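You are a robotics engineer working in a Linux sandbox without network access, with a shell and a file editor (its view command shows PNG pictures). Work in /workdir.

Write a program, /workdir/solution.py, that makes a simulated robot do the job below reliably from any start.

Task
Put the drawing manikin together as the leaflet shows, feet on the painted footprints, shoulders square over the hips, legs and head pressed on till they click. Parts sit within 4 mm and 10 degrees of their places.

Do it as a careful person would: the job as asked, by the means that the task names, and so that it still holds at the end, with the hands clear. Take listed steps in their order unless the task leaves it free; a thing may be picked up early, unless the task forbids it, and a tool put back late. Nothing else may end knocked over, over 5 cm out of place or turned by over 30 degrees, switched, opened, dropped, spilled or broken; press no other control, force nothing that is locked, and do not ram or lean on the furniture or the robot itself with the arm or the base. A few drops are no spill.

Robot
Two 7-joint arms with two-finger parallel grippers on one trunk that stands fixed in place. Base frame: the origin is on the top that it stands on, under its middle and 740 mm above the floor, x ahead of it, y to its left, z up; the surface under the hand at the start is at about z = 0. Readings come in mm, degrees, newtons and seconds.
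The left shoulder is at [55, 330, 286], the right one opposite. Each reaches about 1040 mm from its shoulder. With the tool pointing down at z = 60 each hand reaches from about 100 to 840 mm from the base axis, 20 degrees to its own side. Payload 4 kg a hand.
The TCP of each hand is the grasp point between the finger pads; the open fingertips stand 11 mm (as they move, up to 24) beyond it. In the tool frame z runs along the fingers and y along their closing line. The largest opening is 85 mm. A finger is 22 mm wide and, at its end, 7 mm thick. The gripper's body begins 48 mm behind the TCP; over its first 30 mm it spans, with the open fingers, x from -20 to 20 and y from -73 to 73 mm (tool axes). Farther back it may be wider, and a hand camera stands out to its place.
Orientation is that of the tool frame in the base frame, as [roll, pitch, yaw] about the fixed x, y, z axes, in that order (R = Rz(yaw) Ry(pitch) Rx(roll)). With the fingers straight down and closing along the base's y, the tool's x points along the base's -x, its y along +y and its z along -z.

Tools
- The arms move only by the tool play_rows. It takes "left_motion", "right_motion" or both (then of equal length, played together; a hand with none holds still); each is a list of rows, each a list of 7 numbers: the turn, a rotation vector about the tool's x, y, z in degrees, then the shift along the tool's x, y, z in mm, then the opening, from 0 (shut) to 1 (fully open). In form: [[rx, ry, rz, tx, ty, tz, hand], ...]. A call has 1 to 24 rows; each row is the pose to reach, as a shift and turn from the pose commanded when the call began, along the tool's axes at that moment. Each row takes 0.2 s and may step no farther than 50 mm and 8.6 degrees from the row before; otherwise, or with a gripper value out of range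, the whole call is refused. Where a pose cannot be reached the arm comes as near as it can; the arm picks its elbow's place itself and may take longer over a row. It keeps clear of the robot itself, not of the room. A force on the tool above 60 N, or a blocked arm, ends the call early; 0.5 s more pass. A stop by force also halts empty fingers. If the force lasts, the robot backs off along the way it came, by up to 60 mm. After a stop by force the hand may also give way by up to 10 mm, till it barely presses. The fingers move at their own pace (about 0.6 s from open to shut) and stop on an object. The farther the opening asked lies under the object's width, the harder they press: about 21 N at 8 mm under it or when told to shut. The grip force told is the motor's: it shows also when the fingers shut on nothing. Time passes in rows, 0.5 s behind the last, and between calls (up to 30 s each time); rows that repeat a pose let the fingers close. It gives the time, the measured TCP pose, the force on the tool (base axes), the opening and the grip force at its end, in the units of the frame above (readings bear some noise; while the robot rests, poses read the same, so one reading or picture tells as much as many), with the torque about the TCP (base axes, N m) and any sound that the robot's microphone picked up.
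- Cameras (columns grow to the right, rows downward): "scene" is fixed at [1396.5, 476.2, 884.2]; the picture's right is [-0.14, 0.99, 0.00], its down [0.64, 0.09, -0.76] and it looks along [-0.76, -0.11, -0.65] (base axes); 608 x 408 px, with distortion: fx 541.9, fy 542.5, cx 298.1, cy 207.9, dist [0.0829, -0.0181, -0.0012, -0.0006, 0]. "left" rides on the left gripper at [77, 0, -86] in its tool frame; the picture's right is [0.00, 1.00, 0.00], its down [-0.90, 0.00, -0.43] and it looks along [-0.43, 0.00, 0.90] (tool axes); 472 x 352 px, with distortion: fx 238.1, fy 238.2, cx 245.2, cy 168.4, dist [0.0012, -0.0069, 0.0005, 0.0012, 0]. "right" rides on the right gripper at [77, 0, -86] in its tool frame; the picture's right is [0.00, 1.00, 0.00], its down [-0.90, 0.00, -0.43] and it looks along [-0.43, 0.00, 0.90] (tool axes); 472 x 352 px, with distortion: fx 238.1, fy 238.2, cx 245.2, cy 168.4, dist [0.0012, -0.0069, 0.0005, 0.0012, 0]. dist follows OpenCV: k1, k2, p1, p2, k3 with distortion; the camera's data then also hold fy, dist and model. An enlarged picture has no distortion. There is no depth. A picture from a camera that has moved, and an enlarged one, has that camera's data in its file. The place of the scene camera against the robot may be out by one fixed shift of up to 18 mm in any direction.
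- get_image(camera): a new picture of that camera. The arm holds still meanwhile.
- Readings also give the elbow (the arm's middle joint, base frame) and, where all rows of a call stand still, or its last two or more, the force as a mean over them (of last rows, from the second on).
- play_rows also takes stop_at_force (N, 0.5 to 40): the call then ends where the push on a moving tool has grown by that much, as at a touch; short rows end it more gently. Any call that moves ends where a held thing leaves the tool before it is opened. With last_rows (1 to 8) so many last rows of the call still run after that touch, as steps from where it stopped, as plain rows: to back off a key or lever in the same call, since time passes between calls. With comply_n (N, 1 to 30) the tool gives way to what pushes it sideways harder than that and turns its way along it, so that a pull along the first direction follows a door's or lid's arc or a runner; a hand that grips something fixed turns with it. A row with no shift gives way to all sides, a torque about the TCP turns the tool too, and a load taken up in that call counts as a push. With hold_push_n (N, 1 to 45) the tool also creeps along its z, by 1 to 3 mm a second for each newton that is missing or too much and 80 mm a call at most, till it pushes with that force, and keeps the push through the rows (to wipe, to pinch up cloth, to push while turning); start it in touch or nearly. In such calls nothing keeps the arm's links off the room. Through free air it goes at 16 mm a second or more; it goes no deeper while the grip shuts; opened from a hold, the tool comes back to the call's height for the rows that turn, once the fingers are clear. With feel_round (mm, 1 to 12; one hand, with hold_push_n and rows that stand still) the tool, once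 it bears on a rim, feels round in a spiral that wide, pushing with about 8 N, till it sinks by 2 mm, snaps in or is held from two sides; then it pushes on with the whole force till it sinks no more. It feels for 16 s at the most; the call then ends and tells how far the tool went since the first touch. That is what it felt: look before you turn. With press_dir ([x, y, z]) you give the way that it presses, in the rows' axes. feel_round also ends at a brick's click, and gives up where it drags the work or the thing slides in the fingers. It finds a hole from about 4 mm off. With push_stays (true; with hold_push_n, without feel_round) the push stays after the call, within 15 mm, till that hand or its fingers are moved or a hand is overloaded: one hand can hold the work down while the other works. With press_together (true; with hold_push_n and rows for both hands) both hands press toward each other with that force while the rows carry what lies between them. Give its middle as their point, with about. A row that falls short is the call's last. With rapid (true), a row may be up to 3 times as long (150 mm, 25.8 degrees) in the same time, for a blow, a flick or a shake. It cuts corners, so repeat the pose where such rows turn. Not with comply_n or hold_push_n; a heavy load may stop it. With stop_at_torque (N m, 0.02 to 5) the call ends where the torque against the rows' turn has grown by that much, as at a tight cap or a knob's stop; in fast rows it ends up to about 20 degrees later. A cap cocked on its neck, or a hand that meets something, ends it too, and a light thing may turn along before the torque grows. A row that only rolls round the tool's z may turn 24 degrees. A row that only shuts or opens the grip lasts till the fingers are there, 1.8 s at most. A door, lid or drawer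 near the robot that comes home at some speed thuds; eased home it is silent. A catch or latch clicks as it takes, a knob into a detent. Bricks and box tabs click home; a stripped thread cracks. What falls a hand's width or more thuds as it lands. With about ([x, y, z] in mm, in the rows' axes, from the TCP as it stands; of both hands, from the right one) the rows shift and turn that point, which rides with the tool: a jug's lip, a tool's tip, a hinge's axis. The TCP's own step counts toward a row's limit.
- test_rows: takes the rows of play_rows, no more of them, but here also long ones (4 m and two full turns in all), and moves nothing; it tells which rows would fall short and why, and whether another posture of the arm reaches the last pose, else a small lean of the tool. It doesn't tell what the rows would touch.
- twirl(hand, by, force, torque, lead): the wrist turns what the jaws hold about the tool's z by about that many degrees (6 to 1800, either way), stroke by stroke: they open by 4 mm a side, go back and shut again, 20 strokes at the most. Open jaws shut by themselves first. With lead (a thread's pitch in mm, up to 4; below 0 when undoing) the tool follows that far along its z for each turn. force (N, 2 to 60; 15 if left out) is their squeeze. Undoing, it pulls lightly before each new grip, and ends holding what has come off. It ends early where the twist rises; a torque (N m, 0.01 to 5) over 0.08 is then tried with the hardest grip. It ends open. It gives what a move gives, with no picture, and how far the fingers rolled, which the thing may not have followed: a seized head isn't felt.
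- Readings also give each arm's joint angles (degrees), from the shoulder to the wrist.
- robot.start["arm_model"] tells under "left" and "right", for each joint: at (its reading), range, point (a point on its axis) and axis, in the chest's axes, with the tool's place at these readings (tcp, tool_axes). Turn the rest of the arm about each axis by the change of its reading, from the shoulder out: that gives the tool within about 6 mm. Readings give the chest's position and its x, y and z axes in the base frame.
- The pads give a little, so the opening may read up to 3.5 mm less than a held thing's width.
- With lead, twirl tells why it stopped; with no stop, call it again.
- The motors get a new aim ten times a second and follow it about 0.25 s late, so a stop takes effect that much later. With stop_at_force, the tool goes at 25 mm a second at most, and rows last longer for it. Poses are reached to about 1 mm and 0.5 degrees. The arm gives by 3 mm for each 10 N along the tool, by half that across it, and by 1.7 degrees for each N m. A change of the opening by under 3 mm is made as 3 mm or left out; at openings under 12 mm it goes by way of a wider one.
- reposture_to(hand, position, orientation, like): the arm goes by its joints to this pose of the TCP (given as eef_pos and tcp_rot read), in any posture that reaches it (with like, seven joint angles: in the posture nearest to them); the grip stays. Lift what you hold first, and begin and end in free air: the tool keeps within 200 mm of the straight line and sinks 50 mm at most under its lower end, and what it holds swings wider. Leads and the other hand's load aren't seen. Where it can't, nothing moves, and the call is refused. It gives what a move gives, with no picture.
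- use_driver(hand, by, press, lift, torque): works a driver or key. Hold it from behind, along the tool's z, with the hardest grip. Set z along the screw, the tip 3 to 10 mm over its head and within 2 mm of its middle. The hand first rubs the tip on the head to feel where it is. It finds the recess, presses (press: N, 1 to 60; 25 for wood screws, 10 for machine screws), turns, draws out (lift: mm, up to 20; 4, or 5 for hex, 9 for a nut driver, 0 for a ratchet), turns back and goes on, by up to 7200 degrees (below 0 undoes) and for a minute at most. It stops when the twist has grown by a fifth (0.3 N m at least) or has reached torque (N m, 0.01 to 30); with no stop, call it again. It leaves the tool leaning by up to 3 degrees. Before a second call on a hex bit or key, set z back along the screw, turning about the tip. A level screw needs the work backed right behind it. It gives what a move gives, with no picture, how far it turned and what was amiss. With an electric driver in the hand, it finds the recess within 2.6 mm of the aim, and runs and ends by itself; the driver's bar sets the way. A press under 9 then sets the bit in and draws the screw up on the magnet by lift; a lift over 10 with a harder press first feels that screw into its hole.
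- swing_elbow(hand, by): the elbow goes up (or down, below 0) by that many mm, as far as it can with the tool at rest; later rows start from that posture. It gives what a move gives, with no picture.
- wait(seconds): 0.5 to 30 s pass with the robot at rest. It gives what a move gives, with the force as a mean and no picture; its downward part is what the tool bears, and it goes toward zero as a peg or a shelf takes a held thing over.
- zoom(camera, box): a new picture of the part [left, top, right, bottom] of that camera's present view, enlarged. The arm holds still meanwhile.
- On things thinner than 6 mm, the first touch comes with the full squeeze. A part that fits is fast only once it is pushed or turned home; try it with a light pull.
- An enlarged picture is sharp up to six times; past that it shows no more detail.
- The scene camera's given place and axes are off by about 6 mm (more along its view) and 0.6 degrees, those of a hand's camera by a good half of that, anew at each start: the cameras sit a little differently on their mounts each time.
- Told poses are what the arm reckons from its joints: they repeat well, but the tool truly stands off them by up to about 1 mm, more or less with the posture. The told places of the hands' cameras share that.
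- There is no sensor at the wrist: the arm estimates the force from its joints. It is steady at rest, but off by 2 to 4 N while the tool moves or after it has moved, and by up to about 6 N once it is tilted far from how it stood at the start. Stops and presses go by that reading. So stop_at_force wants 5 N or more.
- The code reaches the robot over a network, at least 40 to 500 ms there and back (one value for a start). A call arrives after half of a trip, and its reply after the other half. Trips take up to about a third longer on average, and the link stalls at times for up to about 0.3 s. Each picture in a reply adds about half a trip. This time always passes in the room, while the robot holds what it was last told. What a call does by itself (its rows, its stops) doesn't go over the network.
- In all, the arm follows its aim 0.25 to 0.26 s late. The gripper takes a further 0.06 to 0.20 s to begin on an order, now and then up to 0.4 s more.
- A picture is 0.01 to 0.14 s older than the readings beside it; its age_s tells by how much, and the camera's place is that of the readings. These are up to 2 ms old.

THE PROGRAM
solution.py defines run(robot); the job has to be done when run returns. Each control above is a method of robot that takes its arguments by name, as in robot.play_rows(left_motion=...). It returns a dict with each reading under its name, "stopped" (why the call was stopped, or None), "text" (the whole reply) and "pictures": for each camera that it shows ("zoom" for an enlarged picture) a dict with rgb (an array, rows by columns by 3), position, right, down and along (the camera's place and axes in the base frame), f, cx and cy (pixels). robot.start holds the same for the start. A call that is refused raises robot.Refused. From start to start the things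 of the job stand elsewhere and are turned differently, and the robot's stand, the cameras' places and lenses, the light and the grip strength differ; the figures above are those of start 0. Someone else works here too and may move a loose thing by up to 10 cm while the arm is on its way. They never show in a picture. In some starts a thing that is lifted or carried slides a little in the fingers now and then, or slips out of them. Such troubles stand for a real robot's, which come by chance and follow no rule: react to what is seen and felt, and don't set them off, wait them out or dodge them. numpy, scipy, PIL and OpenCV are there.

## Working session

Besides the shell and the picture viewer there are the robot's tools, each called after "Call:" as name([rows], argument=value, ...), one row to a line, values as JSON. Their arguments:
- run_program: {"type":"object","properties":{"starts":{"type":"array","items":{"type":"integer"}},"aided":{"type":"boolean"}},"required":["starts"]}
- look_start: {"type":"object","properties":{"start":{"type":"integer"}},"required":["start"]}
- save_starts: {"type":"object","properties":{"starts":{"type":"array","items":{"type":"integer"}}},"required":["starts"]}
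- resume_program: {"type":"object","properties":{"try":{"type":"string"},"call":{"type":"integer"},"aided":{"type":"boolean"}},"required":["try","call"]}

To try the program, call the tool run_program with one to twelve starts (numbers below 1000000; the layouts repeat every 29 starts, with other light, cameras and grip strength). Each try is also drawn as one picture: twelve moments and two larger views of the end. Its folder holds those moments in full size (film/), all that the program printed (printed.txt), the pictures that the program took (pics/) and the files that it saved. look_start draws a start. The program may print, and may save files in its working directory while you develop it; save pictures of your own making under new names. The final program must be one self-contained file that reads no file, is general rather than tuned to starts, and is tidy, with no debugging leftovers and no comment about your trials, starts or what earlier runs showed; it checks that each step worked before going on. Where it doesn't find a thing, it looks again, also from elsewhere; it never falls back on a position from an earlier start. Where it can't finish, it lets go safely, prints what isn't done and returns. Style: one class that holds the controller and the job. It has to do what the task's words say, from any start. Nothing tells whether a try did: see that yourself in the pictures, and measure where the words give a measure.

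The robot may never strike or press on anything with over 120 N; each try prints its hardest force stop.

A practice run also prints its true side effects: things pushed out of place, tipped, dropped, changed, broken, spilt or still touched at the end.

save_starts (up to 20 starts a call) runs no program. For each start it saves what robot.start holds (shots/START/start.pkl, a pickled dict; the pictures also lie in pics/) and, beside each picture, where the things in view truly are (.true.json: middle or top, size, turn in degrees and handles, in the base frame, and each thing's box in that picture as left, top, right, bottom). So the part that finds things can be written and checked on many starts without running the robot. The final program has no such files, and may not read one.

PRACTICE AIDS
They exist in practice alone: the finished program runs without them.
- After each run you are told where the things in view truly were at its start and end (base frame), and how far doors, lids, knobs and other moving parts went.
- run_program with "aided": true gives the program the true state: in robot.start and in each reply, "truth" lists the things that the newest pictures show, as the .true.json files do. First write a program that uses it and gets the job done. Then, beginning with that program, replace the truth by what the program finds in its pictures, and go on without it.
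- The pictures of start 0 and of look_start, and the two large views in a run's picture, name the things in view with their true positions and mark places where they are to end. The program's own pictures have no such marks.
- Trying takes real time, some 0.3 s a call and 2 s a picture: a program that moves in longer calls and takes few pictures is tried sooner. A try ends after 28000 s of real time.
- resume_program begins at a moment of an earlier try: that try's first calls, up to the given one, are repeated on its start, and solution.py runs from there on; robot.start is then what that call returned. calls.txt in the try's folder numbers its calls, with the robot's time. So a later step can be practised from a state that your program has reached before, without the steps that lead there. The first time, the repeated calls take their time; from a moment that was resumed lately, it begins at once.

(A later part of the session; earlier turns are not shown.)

```bash
cd /workdir; cat src/40_look.py; cat dev/state.py; cat dev/driver.py
```

```text
    # ------------------------------------------------------------ looking

    def look(self, hand, points=None, margin=0.0):
        """A view from a hand's camera, enlarged to some points with so many mm round them."""
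        whole = self.robot.start["pictures"][hand]
        size = np.array(whole["rgb"].shape[1::-1], float)
        low, high = np.zeros(2), size
        if points is not None:
            local = apply(inverse(self.tool(hand) @ self.mount[hand]), np.reshape(points, (-1, 3)))
            scale = whole["f"] / np.maximum(local[:, 2:], 30)
            pixels = local[:, :2] * scale + (whole["cx"], whole["cy"])
            low = np.clip((pixels - margin * scale).min(0), 0, size - 30)
            high = np.clip((pixels + margin * scale).max(0), low + 30, size)
        picture = self.call("zoom", camera=hand, box=[*low.tolist(), *high.tolist()])["pictures"]["zoom"]
        view = read_view(picture, self.tool(hand) @ self.mount[hand])
        view.hiders = [(shape(self.width(h)), self.tool(h), 1.5) for h in HANDS for shape in (finger_pads, finger_links)]
        view.load = [] if self.held is None else [(SHAPES[self.held.kind], self.held.place, 1.5)]
        return view

    def preview(self, hand, tool):
        """A view that tells what a hand's camera would see from a tool pose, past the fingers and what they hold."""
        view = read_view(self.robot.start["pictures"][hand], tool @ self.mount[hand])
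        if self.held is not None:
            view.hiders = [(shape(self.width(hand)), tool, 1.5) for shape in (finger_pads, finger_links)]
            view.hiders.append((SHAPES[self.held.kind], tool @ self.held.hold, 1.5))
        return view

    def look_at(self, hand, things, margin):
        return self.look(hand, joined(things).points, margin)

    def amid(self, views, things, grow=1.5):
        """The views, with all else that is known to be there, grown by so much, hiding these things."""
        others = [(SHAPES[t.kind], t.place, 6.0 if t.kind == "leaflet" else grow) for t in self.loose + self.figure
                  if t.kind != "stud" and not any(t is s for s in things)]
        carried = any(t is self.held for t in things)
        return [changed(view, hiders=view.hiders + others + ([] if carried else view.load)) for view in views]

    def measure(self, views, things, pivot, doubt, reach=4.0, enough=0.8, grow=1.5):
        """The motion that brings things from where they are thought to be to where the views show them.

        Also tells the share of their outline that agrees with the views then."""
        return best_fit(self.amid(views, things, grow), joined(things), pivot, doubt, reach, enough)

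    def calibrate(self, hand):
        """Finds where the hand's camera sits, from the finger pads that it sees."""
        width, tool = self.width(hand), self.tool(hand)
        views = [self.look(hand, apply(tool, (0, side * (width / 2 + 5), fingertip(width) - 15)), 30) for side in (-1, 1)]
        views = [changed(view, camera=CAMERA_MOUNT, hiders=[(finger_links(width), np.eye(4), 1.0)]) for view in views]
        pads = finger_pads(width)
        for start in [shift(x, y) for x in (-4, 0, 4) for y in (-4, 0, 4)]:
            place = fit(views, pads, CAMERA_MOUNT, (4, 4, 4, 0.01, 0.01, 0.01), 5, start)
            share = np.mean([agreement([view], pads, place) for view in views])
            if share > self.mount_share[hand]:
                self.mount[hand], self.mount_share[hand] = inverse(place) @ CAMERA_MOUNT, share

    def face(self, hand, target, distance):
        """Brings a hand's camera to where it sees a point from above. Tells whether it got there."""
        aim = apply(CAMERA_MOUNT, (0, -0.1 * distance, distance))
        goals = [pose(target) @ turn("z", yaw) @ turn("y", 180 + lean) @ pose(-aim)
                 for yaw in range(0, 360, 30) for lean in (0, -18, 18)]
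        return self.visit_nearest(hand, goals, opening=None if self.held else MAX_OPENING)

    # ------------------------------------------------------------ finding the parts

    def ground(self, points):
        """The height of table, board or plinth under some points."""
        on_board = (np.abs(apply(inverse(self.board), points)[..., :2]) < (380, 150)).all(-1)
        on_plinth = np.linalg.norm((points - self.figure[0].place[:3, 3])[..., :2], axis=-1) < 60
        return np.where(on_plinth, 30.0, 10.0 * on_board)

    def wood_in(self, hand, view):
        """The maps of the wood in a view that no known thing accounts for."""
        fixtures = [(SHAPES[t.kind], t.place, 3.0) for t in self.figure + self.loose if t.kind in ("plinth", "rack")]
        view = self.amid([changed(view, hiders=view.hiders + fixtures)], [])[0]
        return wood_maps(view, self.board, self.grey[hand])

    def refine(self, view, small, maps, guess, enough=0.0):
        """A part fitted to a view from a guess, with the merit of that fit; most parts are to be found upright."""
        body, place = SHAPES[guess.kind], guess.place
        standing = abs(place[2, 2]) > 0.999
        if standing:
            place = shift(z=self.ground(place[:3, 3]) - apply(place, body.points)[:, 2].min()) @ place
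        thing, pivot = SimpleNamespace(kind=guess.kind, place=place), pose(apply(place, body.centre))
        doubt = (2.3, 2.3, 0.8, *[0.2 if standing else 5] * 2, 5)
        moved, thing.share = self.measure([view], [thing], pivot, doubt, enough=enough)
        thing.place = moved @ place
        _, covered, size = slide(small, maps, body, thing.place, 0)
        seen = ((silhouette(small, body, thing.place) % 3 > 0) & maps.any(2)).sum()
        thing.upright = thing.kind == "stud" or is_upright(thing.kind, thing.place)
        thing.merit = min(covered / max(maps.sum(2).clip(0).sum(), 1), 1) + thing.share + 0.1 * thing.upright
        thing.sound = thing.share > 0.75 or (thing.share > 0.4 and covered > 0.5 * seen and seen > 0.3 * size)
        return thing

    def likely_poses(self, kind, spot):
        """The ways in which a part may rest at a spot, each with its centre over the origin."""
        poses, body = list(rest_poses(kind)), SHAPES[kind]
        local = apply(inverse(self.board), spot)[:2]
        beyond = np.abs(local) - (380, 150)
        if abs(beyond.max()) < 30 and kind not in LIMBS:
            outward = self.board[:3, :2] @ (np.sign(local) * (beyond == beyond.max()))
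            for angle in (18, 34):
                lean = pose(axes=Rotation.from_rotvec(angle * np.cross(UP, outward), degrees=True).as_matrix())
                leaning = [lean @ rest for rest in rest_poses(kind) if is_upright(kind, rest)]
                poses += [shift(*-apply(p, body.centre)[:2], -apply(p, body.points)[:, 2].min()) @ p for p in leaning]
        return poses

    def guesses(self, small, maps, patch):
        """The kinds and poses of the missing parts whose outlines cover a patch of wood best."""
        found, reach = [], int(np.sqrt(patch.mask.sum())) + 8
        for kind in [kind for kind in PARTS if kind in self.sought()]:
            for rest in self.likely_poses(kind, patch.middle):
                height = apply(rest, SHAPES[kind].centre)[2]
                floor = self.ground(on_level(small, patch.pixel, height + 10))
                place = pose(on_level(small, patch.pixel, height + floor) - height * UP) @ rest
                place, covered, _ = slide(small, maps, SHAPES[kind], place, reach)
                found.append((covered * (1.1 if is_upright(kind, place) else 1), kind, place))
        found.sort(key=lambda entry: -entry[0])
        best = []
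        for covered, kind, place in found[:150]:
            if len(best) < 9 and covered > 0.6 * found[0][0] and all(
                    kind != other or difference(kind, place, pose_) > (17 if kind != "leg" else 32) for other, pose_ in best):
                best.append((kind, place))
        for kind, place in best:
            body = SHAPES[kind]
            for step in (5, 2):
                pivot = pose(apply(place, body.centre))
                turns = [pivot @ turn("z", yaw) @ inverse(pivot) @ place for yaw in (0, -step, step)]
                place = max((slide(small, maps, body, each, 6) for each in turns), key=lambda slid: slid[1])[0]
            yield SimpleNamespace(kind=kind, place=self.let_down(small, body, place))
            if np.ptp(self.ground(apply(place, body.points))) > 0 and kind in LIMBS:
                yield SimpleNamespace(kind=kind, place=settled(body, place, self.ground))

    def let_down(self, view, body, place):
        """A body's pose, moved along the line of sight till it touches the ground."""
        for _ in range(3):
            points, centre = apply(place, body.points), apply(place, body.centre)
            height = centre[2] - 0.9 * (points[:, 2] - self.ground(points)).min()
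            place = pose(on_level(view, project(view, centre)[0], height) - centre) @ place
        return place

    def identify(self, hand, view, spot, presumed=None):
        """What a view shows at a spot, where some known part may be presumed.

        Tells the part, or None, and whether there is any wood at all."""
        small = shrunk(view, min(1.2 * project(view, spot)[1] / view.f, 1.0))
        maps, pixel = self.wood_in(hand, small), project(small, spot)[0]
        patch = min(wood_patches(small, maps), default=None,
                    key=lambda patch: cdist([pixel[::-1]], np.argwhere(patch.mask)).min())
        guesses = [presumed] if presumed else []
        if patch is not None:
            maps = np.where(cv2.dilate(patch.mask.astype(np.uint8), disc(3))[..., None], maps, np.minimum(maps, 0))
            if patch.area < 90:
                guesses.append(SimpleNamespace(kind="stud", place=pose(on_level(small, patch.pixel, 15) - 5 * UP)))
        found = [self.refine(view, small, maps, guess, 0.7) for guess in guesses]
        if patch is not None and patch.area > 60 and not any(t.upright and t.merit > 1.62 for t in found):
            found += [self.refine(view, small, maps, guess) for guess in self.guesses(small, maps, patch)]
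            found.sort(key=lambda thing: -thing.merit)
            found += [self.refine(view, small, maps, thing, 0.75) for thing in found[:2]]
        return max((thing for thing in found if thing.sound), key=lambda thing: thing.merit, default=None), patch is not None

    def missing(self):
        """The kinds of the parts that the figure still lacks, in their order."""
        left = list(ORDER)
        for thing in self.figure[1:]:
            left.remove(thing.kind)
        return left

    def sought(self):
        """The kinds of the parts that may be lying about."""
        return self.missing() + ([self.unchecked.kind] if self.unchecked else [])

    def forget(self, thing):
        self.loose = [t for t in self.loose if t is not thing]

    def recheck(self, hand, thing, strict):
        """Looks whether a known part is still where it was. Unless strict, a poor view doesn't overrule a good one."""
        self.forget(thing)
        points = apply(thing.place, SHAPES[thing.kind].points)
        found, wood = self.identify(hand, self.look(hand, points, 22), points.mean(0), thing)
        if wood and not strict and (found is None or found.merit < min(thing.merit, SURE)):
            found = thing
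        elif found is not None and found.kind == thing.kind:
            place = min((found.place @ same for same in symmetries(thing.kind)), key=lambda p: turning(p, thing.place))
            thing.place, thing.merit, found = place, found.merit, thing
        self.loose += [found] if found else []

    def check_rack(self, hand, whole):
        """Looks for arms at those slots of the rack in which none is known; a hook may have lodged askew there."""
        for slot in self.board @ RACK_SLOTS:
            arm = SimpleNamespace(kind="arm", place=slot)
            if all(apart(t.place, slot)[0] > 25 for t in self.loose) and in_sight(whole, joined([arm]).points).all():
                views = self.amid([self.look_at(hand, [arm], 15)], [arm])
                askew = [slot @ shift(z=8) @ turn("z", angle) @ inverse(slot) for angle in (-18, 0, 18)]
                moved, share = best_fit(views, joined([arm]), slot, (3, 3, 3, 5, 5, 10), 4, 0.7, askew)
                if share > 0.45:
                    self.loose.append(changed(arm, place=moved @ slot, merit=2))

    def take_grey(self, hand, whole):
        """Notes the tint that the grey board has in a hand's camera."""
        bare = board_top(whole, self.board) & uncovered(self.amid([whole], [])[0]) & (whole.image.max(2) < 245)
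        if bare.sum() > 6000:
            self.grey[hand] = np.median(tints(whole.image[bare]), 0)

    def scan(self, hand, target=None):
        """Brings what is known of the parts in a hand's sight up to date, or of those round one part only."""
        whole = self.look(hand)
        if target is None and len(self.overviews) < 7:
            self.overviews.append(whole)
            self.find_leaflet()
        self.take_grey(hand, whole)
        if target is None and not self.has_found(["arm"]):
            self.check_rack(hand, whole)

        def wanted(point):
            return target is None or np.linalg.norm((point - target.place[:3, 3])[:2]) < 150

        for thing in [t for t in self.loose if t.kind in PARTS and not is_hanging(t) and wanted(t.place[:3, 3])]:
            if thing is target or in_sight(self.amid([whole], [thing])[0], joined([thing]).points).mean() > 0.9:
                self.recheck(hand, thing, thing is target)
        tried = []
        for _ in range(20):
            patches = [patch for patch in wood_patches(whole, self.wood_in(hand, whole))
                       if wanted(patch.middle) and patch.area > (0 if target else 60)
                       and not any((mask & patch.mask).sum() > 0.7 * (mask | patch.mask).sum() for mask in tried)]
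            if not patches:
                break
            tried.append(patches[0].mask)
            found, _ = self.identify(hand, self.look(hand, patches[0].corners, 25), patches[0].middle)
            self.loose += [found] if found else []

    # ------------------------------------------------------------ the workplace

    def fixtures(self):
        """The things that go with the board."""
        return self.figure + [t for t in self.loose if t.kind == "rack" or is_hanging(t)]

    def place_board(self, board):
        for thing in self.fixtures():
            thing.place = board @ inverse(self.board) @ thing.place
        self.board = self.workplace = board

    def fit_board(self, views, doubt, reach, enough):
        """Lays the board and what goes with it on the edges in some views. Tells how well they agree."""
        things = [SimpleNamespace(kind="board", place=self.board)] + self.fixtures()
        moved, share = self.measure(views, things, self.board, doubt, reach, enough)
        self.place_board(level(moved @ self.board))
        return share

    def locate_board(self, hand, spans=(50, 50, 7)):
        """Sets the board's place right from a hand's camera. Tells whether the board shows there."""
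        whole, before = self.look(hand), self.board
        board, share = best_stand([changed(whole, hiders=whole.hiders + whole.load)], board_pairs(8), before, spans, (5, 5, 1))
        if share > 0.2:
            self.place_board(board)
            self.fit_board([whole], (8, 8, 0.1, 0.05, 0.05, 2), 16, 0.0)
            views = [whole] + [self.look_at(hand, [t], 20) for t in self.fixtures()
                               if t.kind not in PARTS and in_sight(whole, joined([t]).points).mean() > 0.5]
            if self.fit_board(views, (3, 3, 0.5, 0.05, 0.05, 1), 5, 0.7) > 0.25:
                return True
        self.place_board(before)
        return False

    def find_board_again(self):
        """Looks whether the board has been shifted with all that stands on it; the room stays where it is."""
        workplace, self.surprises = self.workplace, 0
        found = self.face(self.hand, apply(self.board, STATIONS[0]), 400) and self.locate_board(self.hand, (110, 110, 14))
        self.workplace = workplace
        if found:
            self.scan(self.hand)

    def look_at_scene(self):
        height, width = self.robot.start["pictures"]["scene"]["rgb"].shape[:2]
        picture = self.call("zoom", camera="scene", box=[0, 0, width, height])["pictures"]["zoom"]
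        axes = np.column_stack([picture[name] for name in ("right", "down", "along")])
        return read_view(picture, squared(pose(picture["position"], axes)))

    def find_workplace(self):
        """Finds the board, roughly from where the cameras are and then closely with the hand that is farther off."""
        scene, views = self.look_at_scene(), [self.look(hand) for hand in HANDS]
        rough, _ = best_stand([shrunk(view, 0.5) for view in [scene] + views], board_pairs(20), shift(440),
                              (440, 800, 180), (20, 20, 4))
        rough, _ = best_stand([scene], board_pairs(8), rough, (40, 40, 6), (5, 5, 1))
        self.place_board(rough)
        self.near, self.far = sorted(HANDS, key=lambda hand: np.linalg.norm(self.arms[hand].shoulder - rough[:3, 3]))
        self.hand, end = self.far, np.sign(apply(inverse(rough), self.arms[self.far].shoulder)[0])
        for x in (170, 260, 80):
            if self.face(self.far, apply(rough, (end * x, 0, 10)), 400):
                self.calibrate(self.far)
                if self.locate_board(self.far):
                    scene.camera = self.board @ inverse(rough) @ scene.camera
                    self.overviews = [scene] + views
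                    return
        raise RuntimeError("the work board is not to be seen")

    def find_leaflet(self):
        """Finds the leaflet behind the board in all the wide views taken so far."""
        place, _ = best_stand(self.overviews, leaflet_pairs(10), self.board @ shift(y=230), (300, 70, 21), (10, 10, 3))
        place, _ = best_stand(self.overviews, leaflet_pairs(5), place, (12, 12, 3), (3, 3, 1))
        self.loose = [t for t in self.loose if t.kind != "leaflet"] + [SimpleNamespace(kind="leaflet", place=place)]
"""rebuild a builder from a log entry"""
from fake import *
def rebuild(run,i,start=None,joints=None):
    L=pickle.load(open(f'/workdir/runs/{run}/log.pkl','rb'));p=L[i];k=int(run.split('start')[1])
    F=Fake(start if start is not None else (k if os.path.exists(f'/workdir/shots/{k}') else k%29));b=Logged(F)
    for h in HANDS:
        q=np.array((joints or {}).get(h,p.get('joints',{}).get(h,F.r[h+'_joint angles'])),float)
        if not(joints and h in joints): q=approach(b.arms[h],q[None],p['tool'][h],8)[0][0]
        F.r[h+'_grip_width']=p['width'][h];b.opening[h]=p['width'][h];b.readings.update(F.put(h,q,0))
    b.board=b.workplace=p['board'];b.near,b.far=HANDS if b.board[1,3]>0 else HANDS[::-1];b.hand=p['hand']
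    b.loose=[SimpleNamespace(kind=a,place=P) for a,P,w in p['things'] if w=='loose']
    b.figure=[SimpleNamespace(kind=a,place=P,seat=np.eye(4)) for a,P,w in p['things'] if w=='figure']
    for t in b.figure[1:]: t.seat=min(PARTS[t.kind].seats,key=lambda s:apart(b.figure[0].place@s,t.place)[0])
    return b,F,L
import sys; sys.path.insert(0,'/workdir/dev')
import exp
from exp import *
NF=15
def run(robot):
    out=sys.stdout;f=open('detail.txt','w',buffering=1)
    class Tee:
        def write(s,t):
            f.write(t)
            if t.startswith(('Trying','Giving','The ','Not ')): out.write(t[:110]+'\n')
        def flush(s): pass
    sys.stdout=Tee()
    class Short(Logged):
        def step(s):
            if len(s.failed_aims)>=NF: s.wedged=True;raise RuntimeError('enough')
            super().step()
    b=Short(robot)
    try: b.build()
    except Exception: traceback.print_exc(file=f);raise
    finally:
        b.save();sys.stdout=out;print('clock',b.readings['clock'])
```

```bash
cd /workdir; tail -70 runs/038_start6/detail.txt | cut -c1-220; ls runs/038_start6 | head; cat dev/exp.py | head -120
```

```text
===== grip neck 72 ('cost', 37, 'width', 15, 'at', array([ 0. ,  0. , 25.9]), 'z', array([-0., -0., -1.]), 'y', array([-0.5, -0.9,  0. ]), 'tilt', 0) 1.3
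 587.7 play r 3  [ 418.7 -180.   105.8] q [-119  -42 -116  113  -46   56  -10] F [-0.5  1.6 -0.9] w 29.6 0.1 
       fit confirm 146 ['neck'] [-0.1  0.5 -0.9] [-0.  -0.  -0.4] 0.97
 591.9 play r 16 {'stop_at_force': 9} [ 418.5 -181.4   34.6] q [-124  -49 -124  116  -57   48   -2] F [ 0.5  1.9 -2.8] w 29.6 0.1 
 593.1 play r 1  [ 418.5 -181.5   34.8] q [-124  -49 -124  116  -57   48   -2] F [ 0.   1.8 -2.8] w 15.1 29.7 
 597.7 play r 20 {'stop_at_force': 7} [ 418.4 -181.7   71.7] q [-122  -45 -121  115  -51   51   -7] F [-0.1  0.7 -2.1] w 15.1 29.8 
 601.2 play r 12  [ 386.  -359.8  346.2] q [-118  -22  -83   96  -22   87  -39] F [ 0.9  3.5 -2. ] w 15.1 29.4 
       fit measure_seat 148 ['chest'] [-0.4  0.   0.1] [ 0.1  0.  -0.4] 0.78
 604.1 play r 3  [ 430.3 -349.   330. ] q [-128  -27  -93   91  -27   87  -39] F [-1.1  0.7 -1.7] w 15.1 29.8 
       fit measure_seat 150 ['chest'] [-0.   0.2  0.3] [ 0.1 -0.   0.1] 0.77
       fit measure_seat 150 ['chest'] [ 0.3  0.  -0.1] [-0.  -0.  -0.3] 0.79
 609.0 play r 6 {'stop_at_force': 8} [ 429.9 -349.6  310.5] q [-129  -29  -94   94  -28   85  -39] F [-0.9  1.3 -2.2] w 15.1 29.9 
 612.8 play r 15 {'stop_at_force': 7} [ 430.3 -348.7  281.9] q [-130  -30  -95   98  -30   81  -36] F [0.2 0.8 1.2] w 15.1 29.8 
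 614.3 play r 1  [ 430.3 -348.7  281.2] q [-130  -30  -95   98  -30   80  -36] F [-0.2  2.  -0.2] w 22.3 0.8 
 615.8 play r 4  [ 430.1 -348.7  337.2] q [-128  -27  -93   90  -27   88  -40] F [ 0.1  2.1 -1.8] w 22.3 0.0 
       fit measure_seat 151 ['chest'] [-0.3  0.3 -0.2] [-0.   0.   0.4] 0.84
       fit inspect 151 ['neck'] [-0.2 -0.1  0. ] [ 0.3 -0.1  0.5] 0.69
===== grip head 12 ('cost', 32, 'width', 27, 'at', array([ 0. , -0. , 27.9]), 'z', array([-0.,  0., -1.]), 'y', array([-0.9,  0.5,  0. ]), 'tilt', 0) 3.0
 627.9 play r 4  [ 430.3 -349.   438.9] q [-132  -25  -92   72  -25  106  -43] F [-0.5  1.9 -0.8] w 22.3 0.0 
 630.1 repo r 0  [ 417.7 -271.   310.8] q [-115  -24  -95   96  -27   82  -70] F [-0.6  1.7 -1. ] w 22.3 0.0 
 632.4 repo r 0  [ 329.9 -214.1  190.1] q [ -99  -22 -101  122  -26   57 -100] F [-0.2  1.3 -1.8] w 22.3 0.1 
 633.7 play r 3  [ 329.9 -214.   123.1] q [-110  -29 -112  128  -38   46  -90] F [-1.2  2.  -1.1] w 22.3 0.1 
 634.9 play r 2  [ 329.8 -214.1  122.3] q [-110  -29 -113  128  -38   46  -90] F [-0.8  1.8 -1. ] w 41.2 0.0 
       identify 153 [205.  19.  30.] ['head'] -> ('head', array([205.9,  19.3,  29.8]), [0.0, -0.0, 1.0], 1.88) 0.2
       fit confirm 154 ['head'] [-0.  -0.1  0.3] [ 0.  0. -0.] 0.89
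===== grip head 12 ('cost', 24, 'width', 27, 'at', array([ 0. , -0. , 27.9]), 'z', array([-0.,  0., -1.]), 'y', array([-0.9,  0.5,  0. ]), 'tilt', 0) 2.3
 639.4 play r 3  [ 287.1 -196.7  108.9] q [-103  -28 -112  134  -41   42  -92] F [-1.7  1.4 -1.1] w 41.2 0.1 
       fit confirm 155 ['head'] [-0.  -0.1  0.1] [0.  0.  0.1] 0.84
 643.5 play r 15 {'stop_at_force': 9} [ 288.5 -196.    38.1] q [-118  -37 -130  139  -63   31  -71] F [-0.4  2.   0.8] w 41.2 0.0 ['heard: thud']
 644.7 play r 1  [ 288.5 -196.    38.3] q [-118  -37 -130  139  -63   31  -71] F [-0.3  2.1  0.9] w 0.0 15.5 
 645.9 play r 1  [ 288.5 -196.    38.3] q [-118  -37 -130  139  -63   31  -71] F [-0.3  2.1  0.8] w 40.9 0.1 
 647.3 play r 4  [ 287.7 -197.9  108.2] q [-104  -28 -113  134  -40   41  -92] F [ 0.6  0.4 -2.3] w 40.9 0.0 
Trying again: the fingers missed the head.
===== grip head 12 ('cost', 39, 'width', 27, 'at', array([ 0. ,  0. , 27.9]), 'z', array([-0., -0., -1.]), 'y', array([-0.7, -0.7,  0. ]), 'tilt', 0) 3.7
 653.7 play r 11  [ 315.5 -160.8  124.1] q [-114  -22 -134  126  -25   41  -40] F [-0.2  0.3 -1.1] w 40.9 0.1 
       identify 157 [206.  19.  30.] ['head'] -> None 1.5
       identify 158 [187. 109.  20.] [] -> ('head', array([187.2, 107.9,  23.3]), [0.9, -0.4, 0.16], 1.94) 2.9
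       identify 159 [196. -71.  20.] [] -> None 0.6
Trying again: the head is not where it was.
===== grip head 12 None 0.1
===== grip head 96 None 0.1
Trying again: the hand has no room to take the head.
 660.0 play r 9  [ 579.9 -279.5  329.6] q [-150  -38 -122   61  -32   95  -71] F [-0.9  0.2 -1.1] w 40.9 0.0 
===== grip head 96 None 0.6
Trying again: the hand has no room to take the head.
===== grip head 96 None 0.6
Trying again: the hand has no room to take the head.
 662.2 play l 2  [399.8 280.2 329.9] q [  78   20   94   99  -20   83 -161] F [ 2.1 -0.7 -1.1] w 85.3 0.1 
===== grip head 12 None 0.1
===== grip head 96 None 0.1
Trying again: the hand has no room to take the head.
===== grip head 12 None 0.1
===== grip head 96 None 0.1
Trying again: the hand has no room to take the head.
===== grip head 12 None 0.1
===== grip head 96 None 0.1
Trying again: the hand has no room to take the head.
===== grip head 12 None 0.1
===== grip head 96 None 0.1
Trying again: the hand has no room to take the head.
 664.0 play r 2  [ 580.4 -279.9  330.5] q [-150  -38 -122   61  -32   95  -71] F [-0.4  2.  -1. ] w 40.9 0.1 
===== grip head 96 None 0.6
Trying again: the hand has no room to take the head.
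===== grip head 96 None 0.6
Trying again: the hand has no room to take the head.
===== grip head 12 None 0.1
===== grip head 96 None 0.1
Trying again: the hand has no room to take the head.
Trying again: enough.
Giving up: the arm is caught on something. Not done: head put on.
calls.txt
detail.txt
film
film.png
log.pkl
pics
printed.txt
solution.py
"""truth-aided development subclass with logging"""
import pickle,time,glob,sys,traceback
for f in sorted(glob.glob('/workdir/src/*.py')): 
    pass
SRC=''.join(open(f).read() for f in sorted(glob.glob('/workdir/src/*.py')))
open('/tmp/built_%d.py'%__import__('os').getpid(),'w').write(SRC)
exec(compile(SRC,'/tmp/built_%d.py'%__import__('os').getpid(),'exec'))
np.set_printoptions(precision=1,suppress=True,linewidth=170)
def down(p,yaw,tilt=0): return pose(p)@turn('z',yaw)@turn('y',tilt)@turn('x',180)
def kind_of(t): return t['name'].split()[-1]
def true_pose(t):
    k=kind_of(t);P=pose([*t['centre'][:2],t['foot_top_z'][0]])@turn('z',t['yaw'])
    if k=='leg': P=P@shift(0,9.9,0)
    if k=='arm': P=pose([*t['centre'][:2],135.3])@turn('z',t['yaw'])@shift(-11.4,0,0)@turn('y',3)
    if k=='leaflet': P=P@shift(0,-96.5,0)
    return P
class Logged(ManikinBuilder):
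    quiet=False
    def __init__(s,robot):
        super().__init__(robot);s.log=[];s.t0=time.time()
    def call(s,name,**k):
        r=super().call(name,**k)
        if name=='zoom': s.pic=dict(r['pictures']['zoom']);s.pic['truth']=r.get('truth');return r
        h=k.get('hand') or ('left' if 'left_motion' in k else 'right')
        if 'clock' in r and not s.quiet:
            opt={a:b for a,b in k.items() if not a.endswith('motion') and a not in('hand','position','orientation','like','press_dir')}
            print(f"{r['clock']:6.1f}",name[:4],h[0],len(k.get(h+'_motion',[])),opt or '',s.tool(h)[:3,3],'q',np.round(s.joints(h)).astype(int),'F',np.array(r[h+'_contact_force']),'w',s.width(h),r.get(h+'_gripper_force'),[l for l in r['text'].split('\n') if not l.startswith(('left_','right_','chest','clock')) and 'joints allow' not in l] or '')
        return r
    def look(s,hand,*a,**k):
        v=super().look(hand,*a,**k);p=s.pic
        p.update(tag=sys._getframe(1).f_code.co_name,hand=hand,tool={h:s.tool(h) for h in HANDS},joints={h:s.joints(h) for h in HANDS},width={h:s.width(h) for h in HANDS},mount=s.mount[hand],grey=s.grey.get(hand),board=s.board,
                 things=[(t.kind,t.place.copy(),w) for w,l in(('loose',s.loose),('figure',s.figure),('held',[s.held] if s.held else [])) for t in l],clock=s.readings['clock'])
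        s.log.append(p);return v
    def measure(s,views,things,pivot,doubt,*a,**k):
        m,share=super().measure(views,things,pivot,doubt,*a,**k);d=inverse(pivot)@m@pivot
        if not s.quiet and sys._getframe(1).f_code.co_name!='refine': print('       fit',sys._getframe(1).f_code.co_name,len(s.log)-1,[t.kind for t in things],d[:3,3],Rotation.from_matrix(d[:3,:3]).as_rotvec(degrees=True),round(share,2))
        return m,share
    def identify(s,hand,view,spot,known=None):
        t0=time.time();t,wood=super().identify(hand,view,spot,known);presumed=[known] if known else [];s.log[-1].update(spot=spot,presumed=[(p.kind,p.place.copy()) for p in presumed],missing=s.sought(),found=t and (t.kind,t.place.copy(),t.merit))
        print('       identify',len(s.log)-1,apply(inverse(s.board),spot).round(),[p.kind for p in presumed],'->',t and (t.kind,apply(inverse(s.board)@t.place,SHAPES[t.kind].centre),t.place[2,:3].round(2).tolist(),round(float(t.merit),2)),round(time.time()-t0,1));return t,wood
    def choose_grip(s,thing,goals):
        t0=time.time();g=super().choose_grip(thing,goals)
        print('===== grip',thing.kind,len(goals),g and ('cost',round(g.cost),'width',g.width,'at',g.tool[:3,3],'z',g.tool[:3,2],'y',g.tool[:3,1],'tilt',round(float(tilt(thing.place@g.tool)))),round(time.time()-t0,1));return g
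    def report(s):
        print('BOARD',s.board[:2,3],round(heading(s.board),1),'mounts',[((s.mount[h]-CAMERA_MOUNT)[:3,3],round(float(s.mount_share[h]),2)) for h in HANDS])
        for t in s.loose:
            P=SHAPES[t.kind].points;print('LOOSE',t.kind,apply(t.place,(P.min(0)+P.max(0))/2),'yaw',round(heading(t.place)),'tilt',round(float(np.degrees(np.arccos(np.clip(t.place[2,2],-1,1))))))
    def save(s): pickle.dump(s.log,open('log.pkl','wb'))
class X(Logged):
    def from_truth(s):
        T=s.robot.start['truth'];b=[t for t in T if kind_of(t)=='board'][0];s.board=pose([*b['centre'][:2],0])@turn('z',b['yaw'])
        s.loose=[SimpleNamespace(kind=kind_of(t),place=true_pose(t)) for t in T if kind_of(t) not in('board','plinth')]
        s.loose.append(SimpleNamespace(kind='rack',place=s.board@shift(250,80,10)))
        s.figure=[SimpleNamespace(kind='plinth',place=s.board@shift(0,30,10))]
        s.near,s.far=HANDS if s.board[1,3]>0 else HANDS[::-1]
```

```bash
cd /workdir; grep -n -i "leant" -r runs/*/detail.txt runs/*/printed.txt runs/*/calls.txt 2>/dev/null | cut -c1-260 | tail -40
```

```text
runs/016_start165/detail.txt:204: 469.1 repo r 0  [ 449.6 -353.8  308.2] q [104 -19  83 108  34  66 -56] F [ 0.4  1.7 -0.9] w 56.5 31.1 ['the right forearm leant on something, up to 71 N', 'hardest press of base, trunk or arm so far: 108 N', 'stops so far: 4',
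runs/016_start165/detail.txt:205: 472.8 repo r 0  [ 449.5 -356.   308.9] q [104 -19  83 108  34  66 -58] F [-1.4  1.6 -0.9] w 56.5 31.2 ['the right forearm leant on something, up to 117 N', 'hardest press of base, trunk or arm so far: 112 N', 'stops so far: 5'
runs/016_start165/detail.txt:206: 473.7 repo r 0  [ 449.4 -352.3  305.1] q [104 -19  84 108  33  65 -55] F [-0.2  0.  -2.3] w 56.5 31.4 ['the right forearm leant on something, up to 92 N', 'hardest press of base, trunk or arm so far: 112 N', 'stops so far: 5']
runs/016_start165/detail.txt:207: 478.3 repo r 0  [ 450.2 -354.8  310.6] q [104 -19  83 108  34  67 -56] F [-0.9 -0.3 -1.9] w 56.5 30.9 ['the right forearm leant on something, up to 175 N', 'hardest press of base, trunk or arm so far: 170 N', 'stops so far: 6'
runs/016_start165/detail.txt:208: 479.1 repo r 0  [ 449.7 -350.9  303.3] q [104 -19  84 108  32  64 -54] F [-0.9  1.2 -1.4] w 56.5 30.8 ['the right forearm leant on something, up to 117 N', 'hardest press of base, trunk or arm so far: 170 N', 'stops so far: 6'
runs/016_start165/detail.txt:209: 483.4 repo r 0  [ 454.1 -355.6  310. ] q [105 -19  85 107  33  66 -57] F [-2.8 -0.6 -2.1] w 56.5 30.5 ['the right forearm leant on something, up to 176 N', 'hardest press of base, trunk or arm so far: 172 N', 'stops so far: 7'
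runs/016_start165/detail.txt:210: 484.3 repo r 0  [ 449.6 -350.4  302.4] q [104 -19  85 108  31  64 -53] F [-0.5 -0.1 -1. ] w 56.5 30.5 ['the right forearm leant on something, up to 117 N', 'hardest press of base, trunk or arm so far: 172 N', 'stops so far: 7'
runs/016_start165/detail.txt:211: 489.6 repo r 0  [ 452.2 -354.5  306. ] q [105 -19  86 107  32  65 -57] F [-0.1 -0.7 -1.3] w 56.5 30.6 ['the right forearm leant on something, up to 214 N', 'hardest press of base, trunk or arm so far: 209 N', 'stops so far: 8'
runs/016_start165/detail.txt:212: 490.6 repo r 0  [ 448.8 -347.6  299.3] q [104 -19  85 109  31  64 -53] F [ 0.6  0.5 -1.6] w 56.5 30.7 ['the right forearm leant on something, up to 158 N', 'hardest press of base, trunk or arm so far: 209 N', 'stops so far: 8'
runs/016_start165/detail.txt:214: 493.9 play r 4  [ 447.5 -343.2  308.6] q [105 -20  82 108  34  66 -56] F [-2.1  7.2 -0.2] w 56.5 30.5 ['the right forearm leant on something, up to 263 N', 'hardest press of base, trunk or arm so far: 261 N', 'stops so far: 9'
runs/016_start165/detail.txt:215: 494.8 play r 1  [ 447.4 -345.3  306.2] q [105 -20  83 109  34  66 -56] F [-0.5  2.  -1.2] w 56.5 30.7 ['the right forearm leant on something, up to 63 N', 'hardest press of base, trunk or arm so far: 261 N', 'stops so far: 10'
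runs/016_start165/detail.txt:216: 497.3 play r 3  [ 447.9 -345.9  316.9] q [104 -19  81 107  33  68 -56] F [-1.4  1.4 -1. ] w 56.5 30.7 ['the right forearm leant on something, up to 16 N', 'hardest press of base, trunk or arm so far: 261 N', 'stops so far: 11'
runs/016_start165/detail.txt:217: 498.8 play r 1  [ 448.7 -347.2  310.7] q [105 -19  82 108  34  66 -57] F [-0.4 -0.6 -0.8] w 56.5 30.7 ['the right forearm leant on something, up to 64 N', 'hardest press of base, trunk or arm so far: 261 N', 'stops so far: 12'
runs/016_start165/detail.txt:218: 501.6 play r 3  [ 448.6 -347.2  370.1] q [100 -19  76  99  32  77 -53] F [ 0.3  0.1 -2.8] w 56.5 30.9 ['the right forearm leant on something, up to 63 N', 'hardest press of base, trunk or arm so far: 261 N', 'stops so far: 12'
runs/025_start186/detail.txt:192: 373.1 play r 3  [ 464.8 -532.   128.4] q [110 -53 107 102  55  70 123] F [-1.2  1.4  2.5] w 48.4 0.0 ['the right upper arm leant on something, up to 42 N', 'hardest press of base, trunk or arm so far: 42 N']
runs/025_start186/detail.txt:193: 374.3 play r 2  [ 464.8 -531.1  128.7] q [110 -53 107 102  55  69 122] F [-2.3  1.   1.8] w 48.4 0.1 ['the right upper arm leant on something, up to 65 N', 'hardest press of base, trunk or arm so far: 65 N', 'stops so far: 1',
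runs/025_start186/detail.txt:194: 375.2 play r 1  [ 465.1 -531.   128.7] q [110 -53 107 102  55  69 123] F [-2.3  1.1  2. ] w 48.4 0.0 ['the right upper arm leant on something, up to 13 N', 'hardest press of base, trunk or arm so far: 65 N', 'stops so far: 1']
runs/025_start186/detail.txt:195: 377.9 repo r 0  [ 461.8 -537.5  127.9] q [120 -39 133 102  35  55 141] F [-0.2  2.1  0.3] w 48.4 0.1 ['the right upper arm leant on something, up to 15 N', 'hardest press of base, trunk or arm so far: 65 N', 'stops so far: 1']
runs/038_start1/detail.txt:393: 971.9 play r 6 {'stop_at_force': 8} [ 356.2 -293.9  302.6] q [ 97 -38 131 122 -38  75 -45] F [0.2 1.  0.3] w 26.4 35.9 ['the right upper arm leant on something, up to 4 N']
runs/038_start1/detail.txt:394: 973.3 play r 8 {'stop_at_force': 7} [ 356.2 -293.1  301.4] q [ 97 -38 131 122 -38  75 -44] F [-0.1  0.7  0.3] w 26.4 35.8 ['the right upper arm leant on something, up to 30 N', "stopped in row 4 (right hand): the force on the to
runs/038_start1/detail.txt:395: 980.9 play r 2 {'hold_push_n': 11, 'feel_round': 4} [ 354.8 -294.1  301.7] q [ 96 -38 130 122 -37  75 -45] F [ 0.9 -0.7  0.1] w 26.4 36.2 ['the right tool went since the first touch: [-1.5, -0.9, 0.2]', 'the right upper arm lean
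runs/038_start1/detail.txt:396: 983.8 play r 19 {'hold_push_n': 11} [ 354.3 -292.3  301.7] q [ 96 -38 129 122 -36  74 -45] F [0.3 0.3 1.7] w 26.4 34.9 ['the right upper arm leant on something, up to 63 N', 'hardest press of base, trunk or arm so far: 70 N', 's
runs/038_start1/detail.txt:397: 985.0 play r 3  [ 356.3 -295.7  324.2] q [ 94 -36 127 121 -39  78 -48] F [ 0.2  1.4 -0.1] w 26.4 35.5 ['the right upper arm leant on something, up to 22 N', 'hardest press of base, trunk or arm so far: 70 N', 'stops so far: 2']
runs/038_start1/detail.txt:399: 990.4 play r 16  [ 467.  -326.6  274.9] q [105 -41 104 102   0  62  23] F [0.  0.7 0.7] w 26.4 35.5 ['the right upper arm leant on something, up to 14 N', 'hardest press of base, trunk or arm so far: 70 N', 'stops so far: 2']
runs/006_start6/printed.txt:5:    ['the right upper arm leant on something, up to 78 N', 'hardest press of base, trunk or arm so far: 75 N', 'stops so far: 2', 'stopped in row 4 (right hand): the arm was blocked (upper arm on something outside); the commanded 
runs/008_start6/printed.txt:108:repo r 0 [ 417.8 -110.7  340.2] q [-39 -22 -86 132  76  26  29] F [-0.8  7.4 -1.7] w 55.1 0.1 269.3 ['the right upper arm leant on something, up to 55 N', 'hardest press of base, trunk or arm so far: 52 N', 'stops so far: 8, the
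runs/008_start6/printed.txt:111:repo r 0 [432.4 -94.7 347.7] q [-43 -25 -84 130  73  18  32] F [-1.8  7.9 -1.5] w 55.1 0.1 273.6 ['the right upper arm leant on something, up to 66 N', 'hardest press of base, trunk or arm so far: 66 N', 'stops so far: 9, the ha
runs/011_start18/printed.txt:70: 121.9 play r 15 {'stop_at_force': 9} [ 570.1 -652.3   42.8] q [117 -80  97  72  79  86  45] F [0.2 1.3 1.3] w 45.6 0.1 ['the right upper arm leant on something, up to 38 N', 'hardest press of base, trunk or arm so far: 38 N']
runs/011_start18/printed.txt:71: 123.4 play r 4  [ 565.4 -651.   100.1] q [117 -76  94  69  75  92  46] F [-0.1 -0.3 -0.6] w 45.6 0.0 ['the right upper arm leant on something, up to 38 N', 'hardest press of base, trunk or arm so far: 38 N']
runs/012_start5/printed.txt:99: 153.2 play r 3  [ 436.7 -343.9  260.4] q [ 130  -20  121  102   18   69 -104] F [-1.3  0.4  0.7] w 27.4 25.1 ['the right upper arm leant on something, up to 82 N', 'hardest press of base, trunk or arm so far: 79 N', 'stops so fa
runs/012_start5/printed.txt:100: 157.2 play r 2  [ 432.8 -339.5  253.9] q [ 130  -20  120  104   17   68 -104] F [-0.5 -0.8 -0.3] w 27.4 25.1 ['the right upper arm leant on something, up to 97 N', 'hardest press of base, trunk or arm so far: 97 N', 'stops so f
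runs/012_start5/printed.txt:101: 161.0 play r 2  [ 432.8 -337.8  257.2] q [ 129  -20  120  103   17   68 -104] F [ 2.1 -0.4 -2.5] w 27.4 25.3 ['the right upper arm leant on something, up to 106 N', 'hardest press of base, trunk or arm so far: 106 N', 'stops so
runs/012_start5/printed.txt:102: 163.0 play r 2  [ 431.7 -336.7  255.5] q [ 129  -20  119  104   17   68 -104] F [-1.7 -0.3  0.6] w 27.4 24.4 ['the right upper arm leant on something, up to 73 N', 'hardest press of base, trunk or arm so far: 106 N', 'stops so 
runs/017_start165/printed.txt:19:the right forearm leant on something, up to 107 N
runs/019_start165/printed.txt:2:464.0 [ 160.3  -22.6  153.5   83.5   19.1   88.4 -144.2] [103.5 -19.4  83.6 108.2  32.6  65.1 -52.6] ['the right forearm leant on something, up to 119 N', 'hardest press of base, trunk or arm so far: 115 N', 'stops so far: 1', '
runs/019_start165/printed.txt:3:464.9 [103.6 -19.4  83.3 108.2  33.1  65.4 -53.1] [102.0, -456.8, 685.0] [449.0, -352.3, 307.3] ['right hand out of reach, approached as far as the arm can: row 1', 'the right forearm leant on something, up to 88 N', 'hardest pr
runs/019_start165/printed.txt:4:466.1 [103.6 -19.4  83.2 108.2  33.2  65.5 -53.1] [102.0, -456.8, 685.0] [448.9, -352.4, 307.3] ['right hand out of reach, approached as far as the arm can: row 1', 'the right forearm leant on something, up to 71 N', 'hardest pr
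runs/019_start165/printed.txt:5:467.1 [100.3 -38.9  66.1  97.4  32.7  84.1  10.4] [103.7 -19.4  83.3 108.2  33.3  65.5 -53.1] ['the right forearm leant on something, up to 71 N', 'hardest press of base, trunk or arm so far: 115 N', 'stops so far: 4', 'stopped 
runs/023_start145/printed.txt:1:   2.0 play l 13 {'stop_at_force': 6} [174.9 654.  240.2] q [  46  -26   98  112   28   67 -139] F [-0.3  0.4 -0.4] w 85.1 0.1 ['the left wrist leant on something, up to 54 N', 'hardest press of base, trunk or arm so far: 47 N',
runs/023_start145/printed.txt:2:   3.2 play l 2  [174.  657.6 238.2] q [  48  -26   99  111   28   67 -139] F [ 0.1 -1.3 -0.2] w 85.1 0.1 ['the left wrist leant on something, up to 8 N', 'hardest press of base, trunk or arm so far: 47 N', 'stops so far: 1']
```

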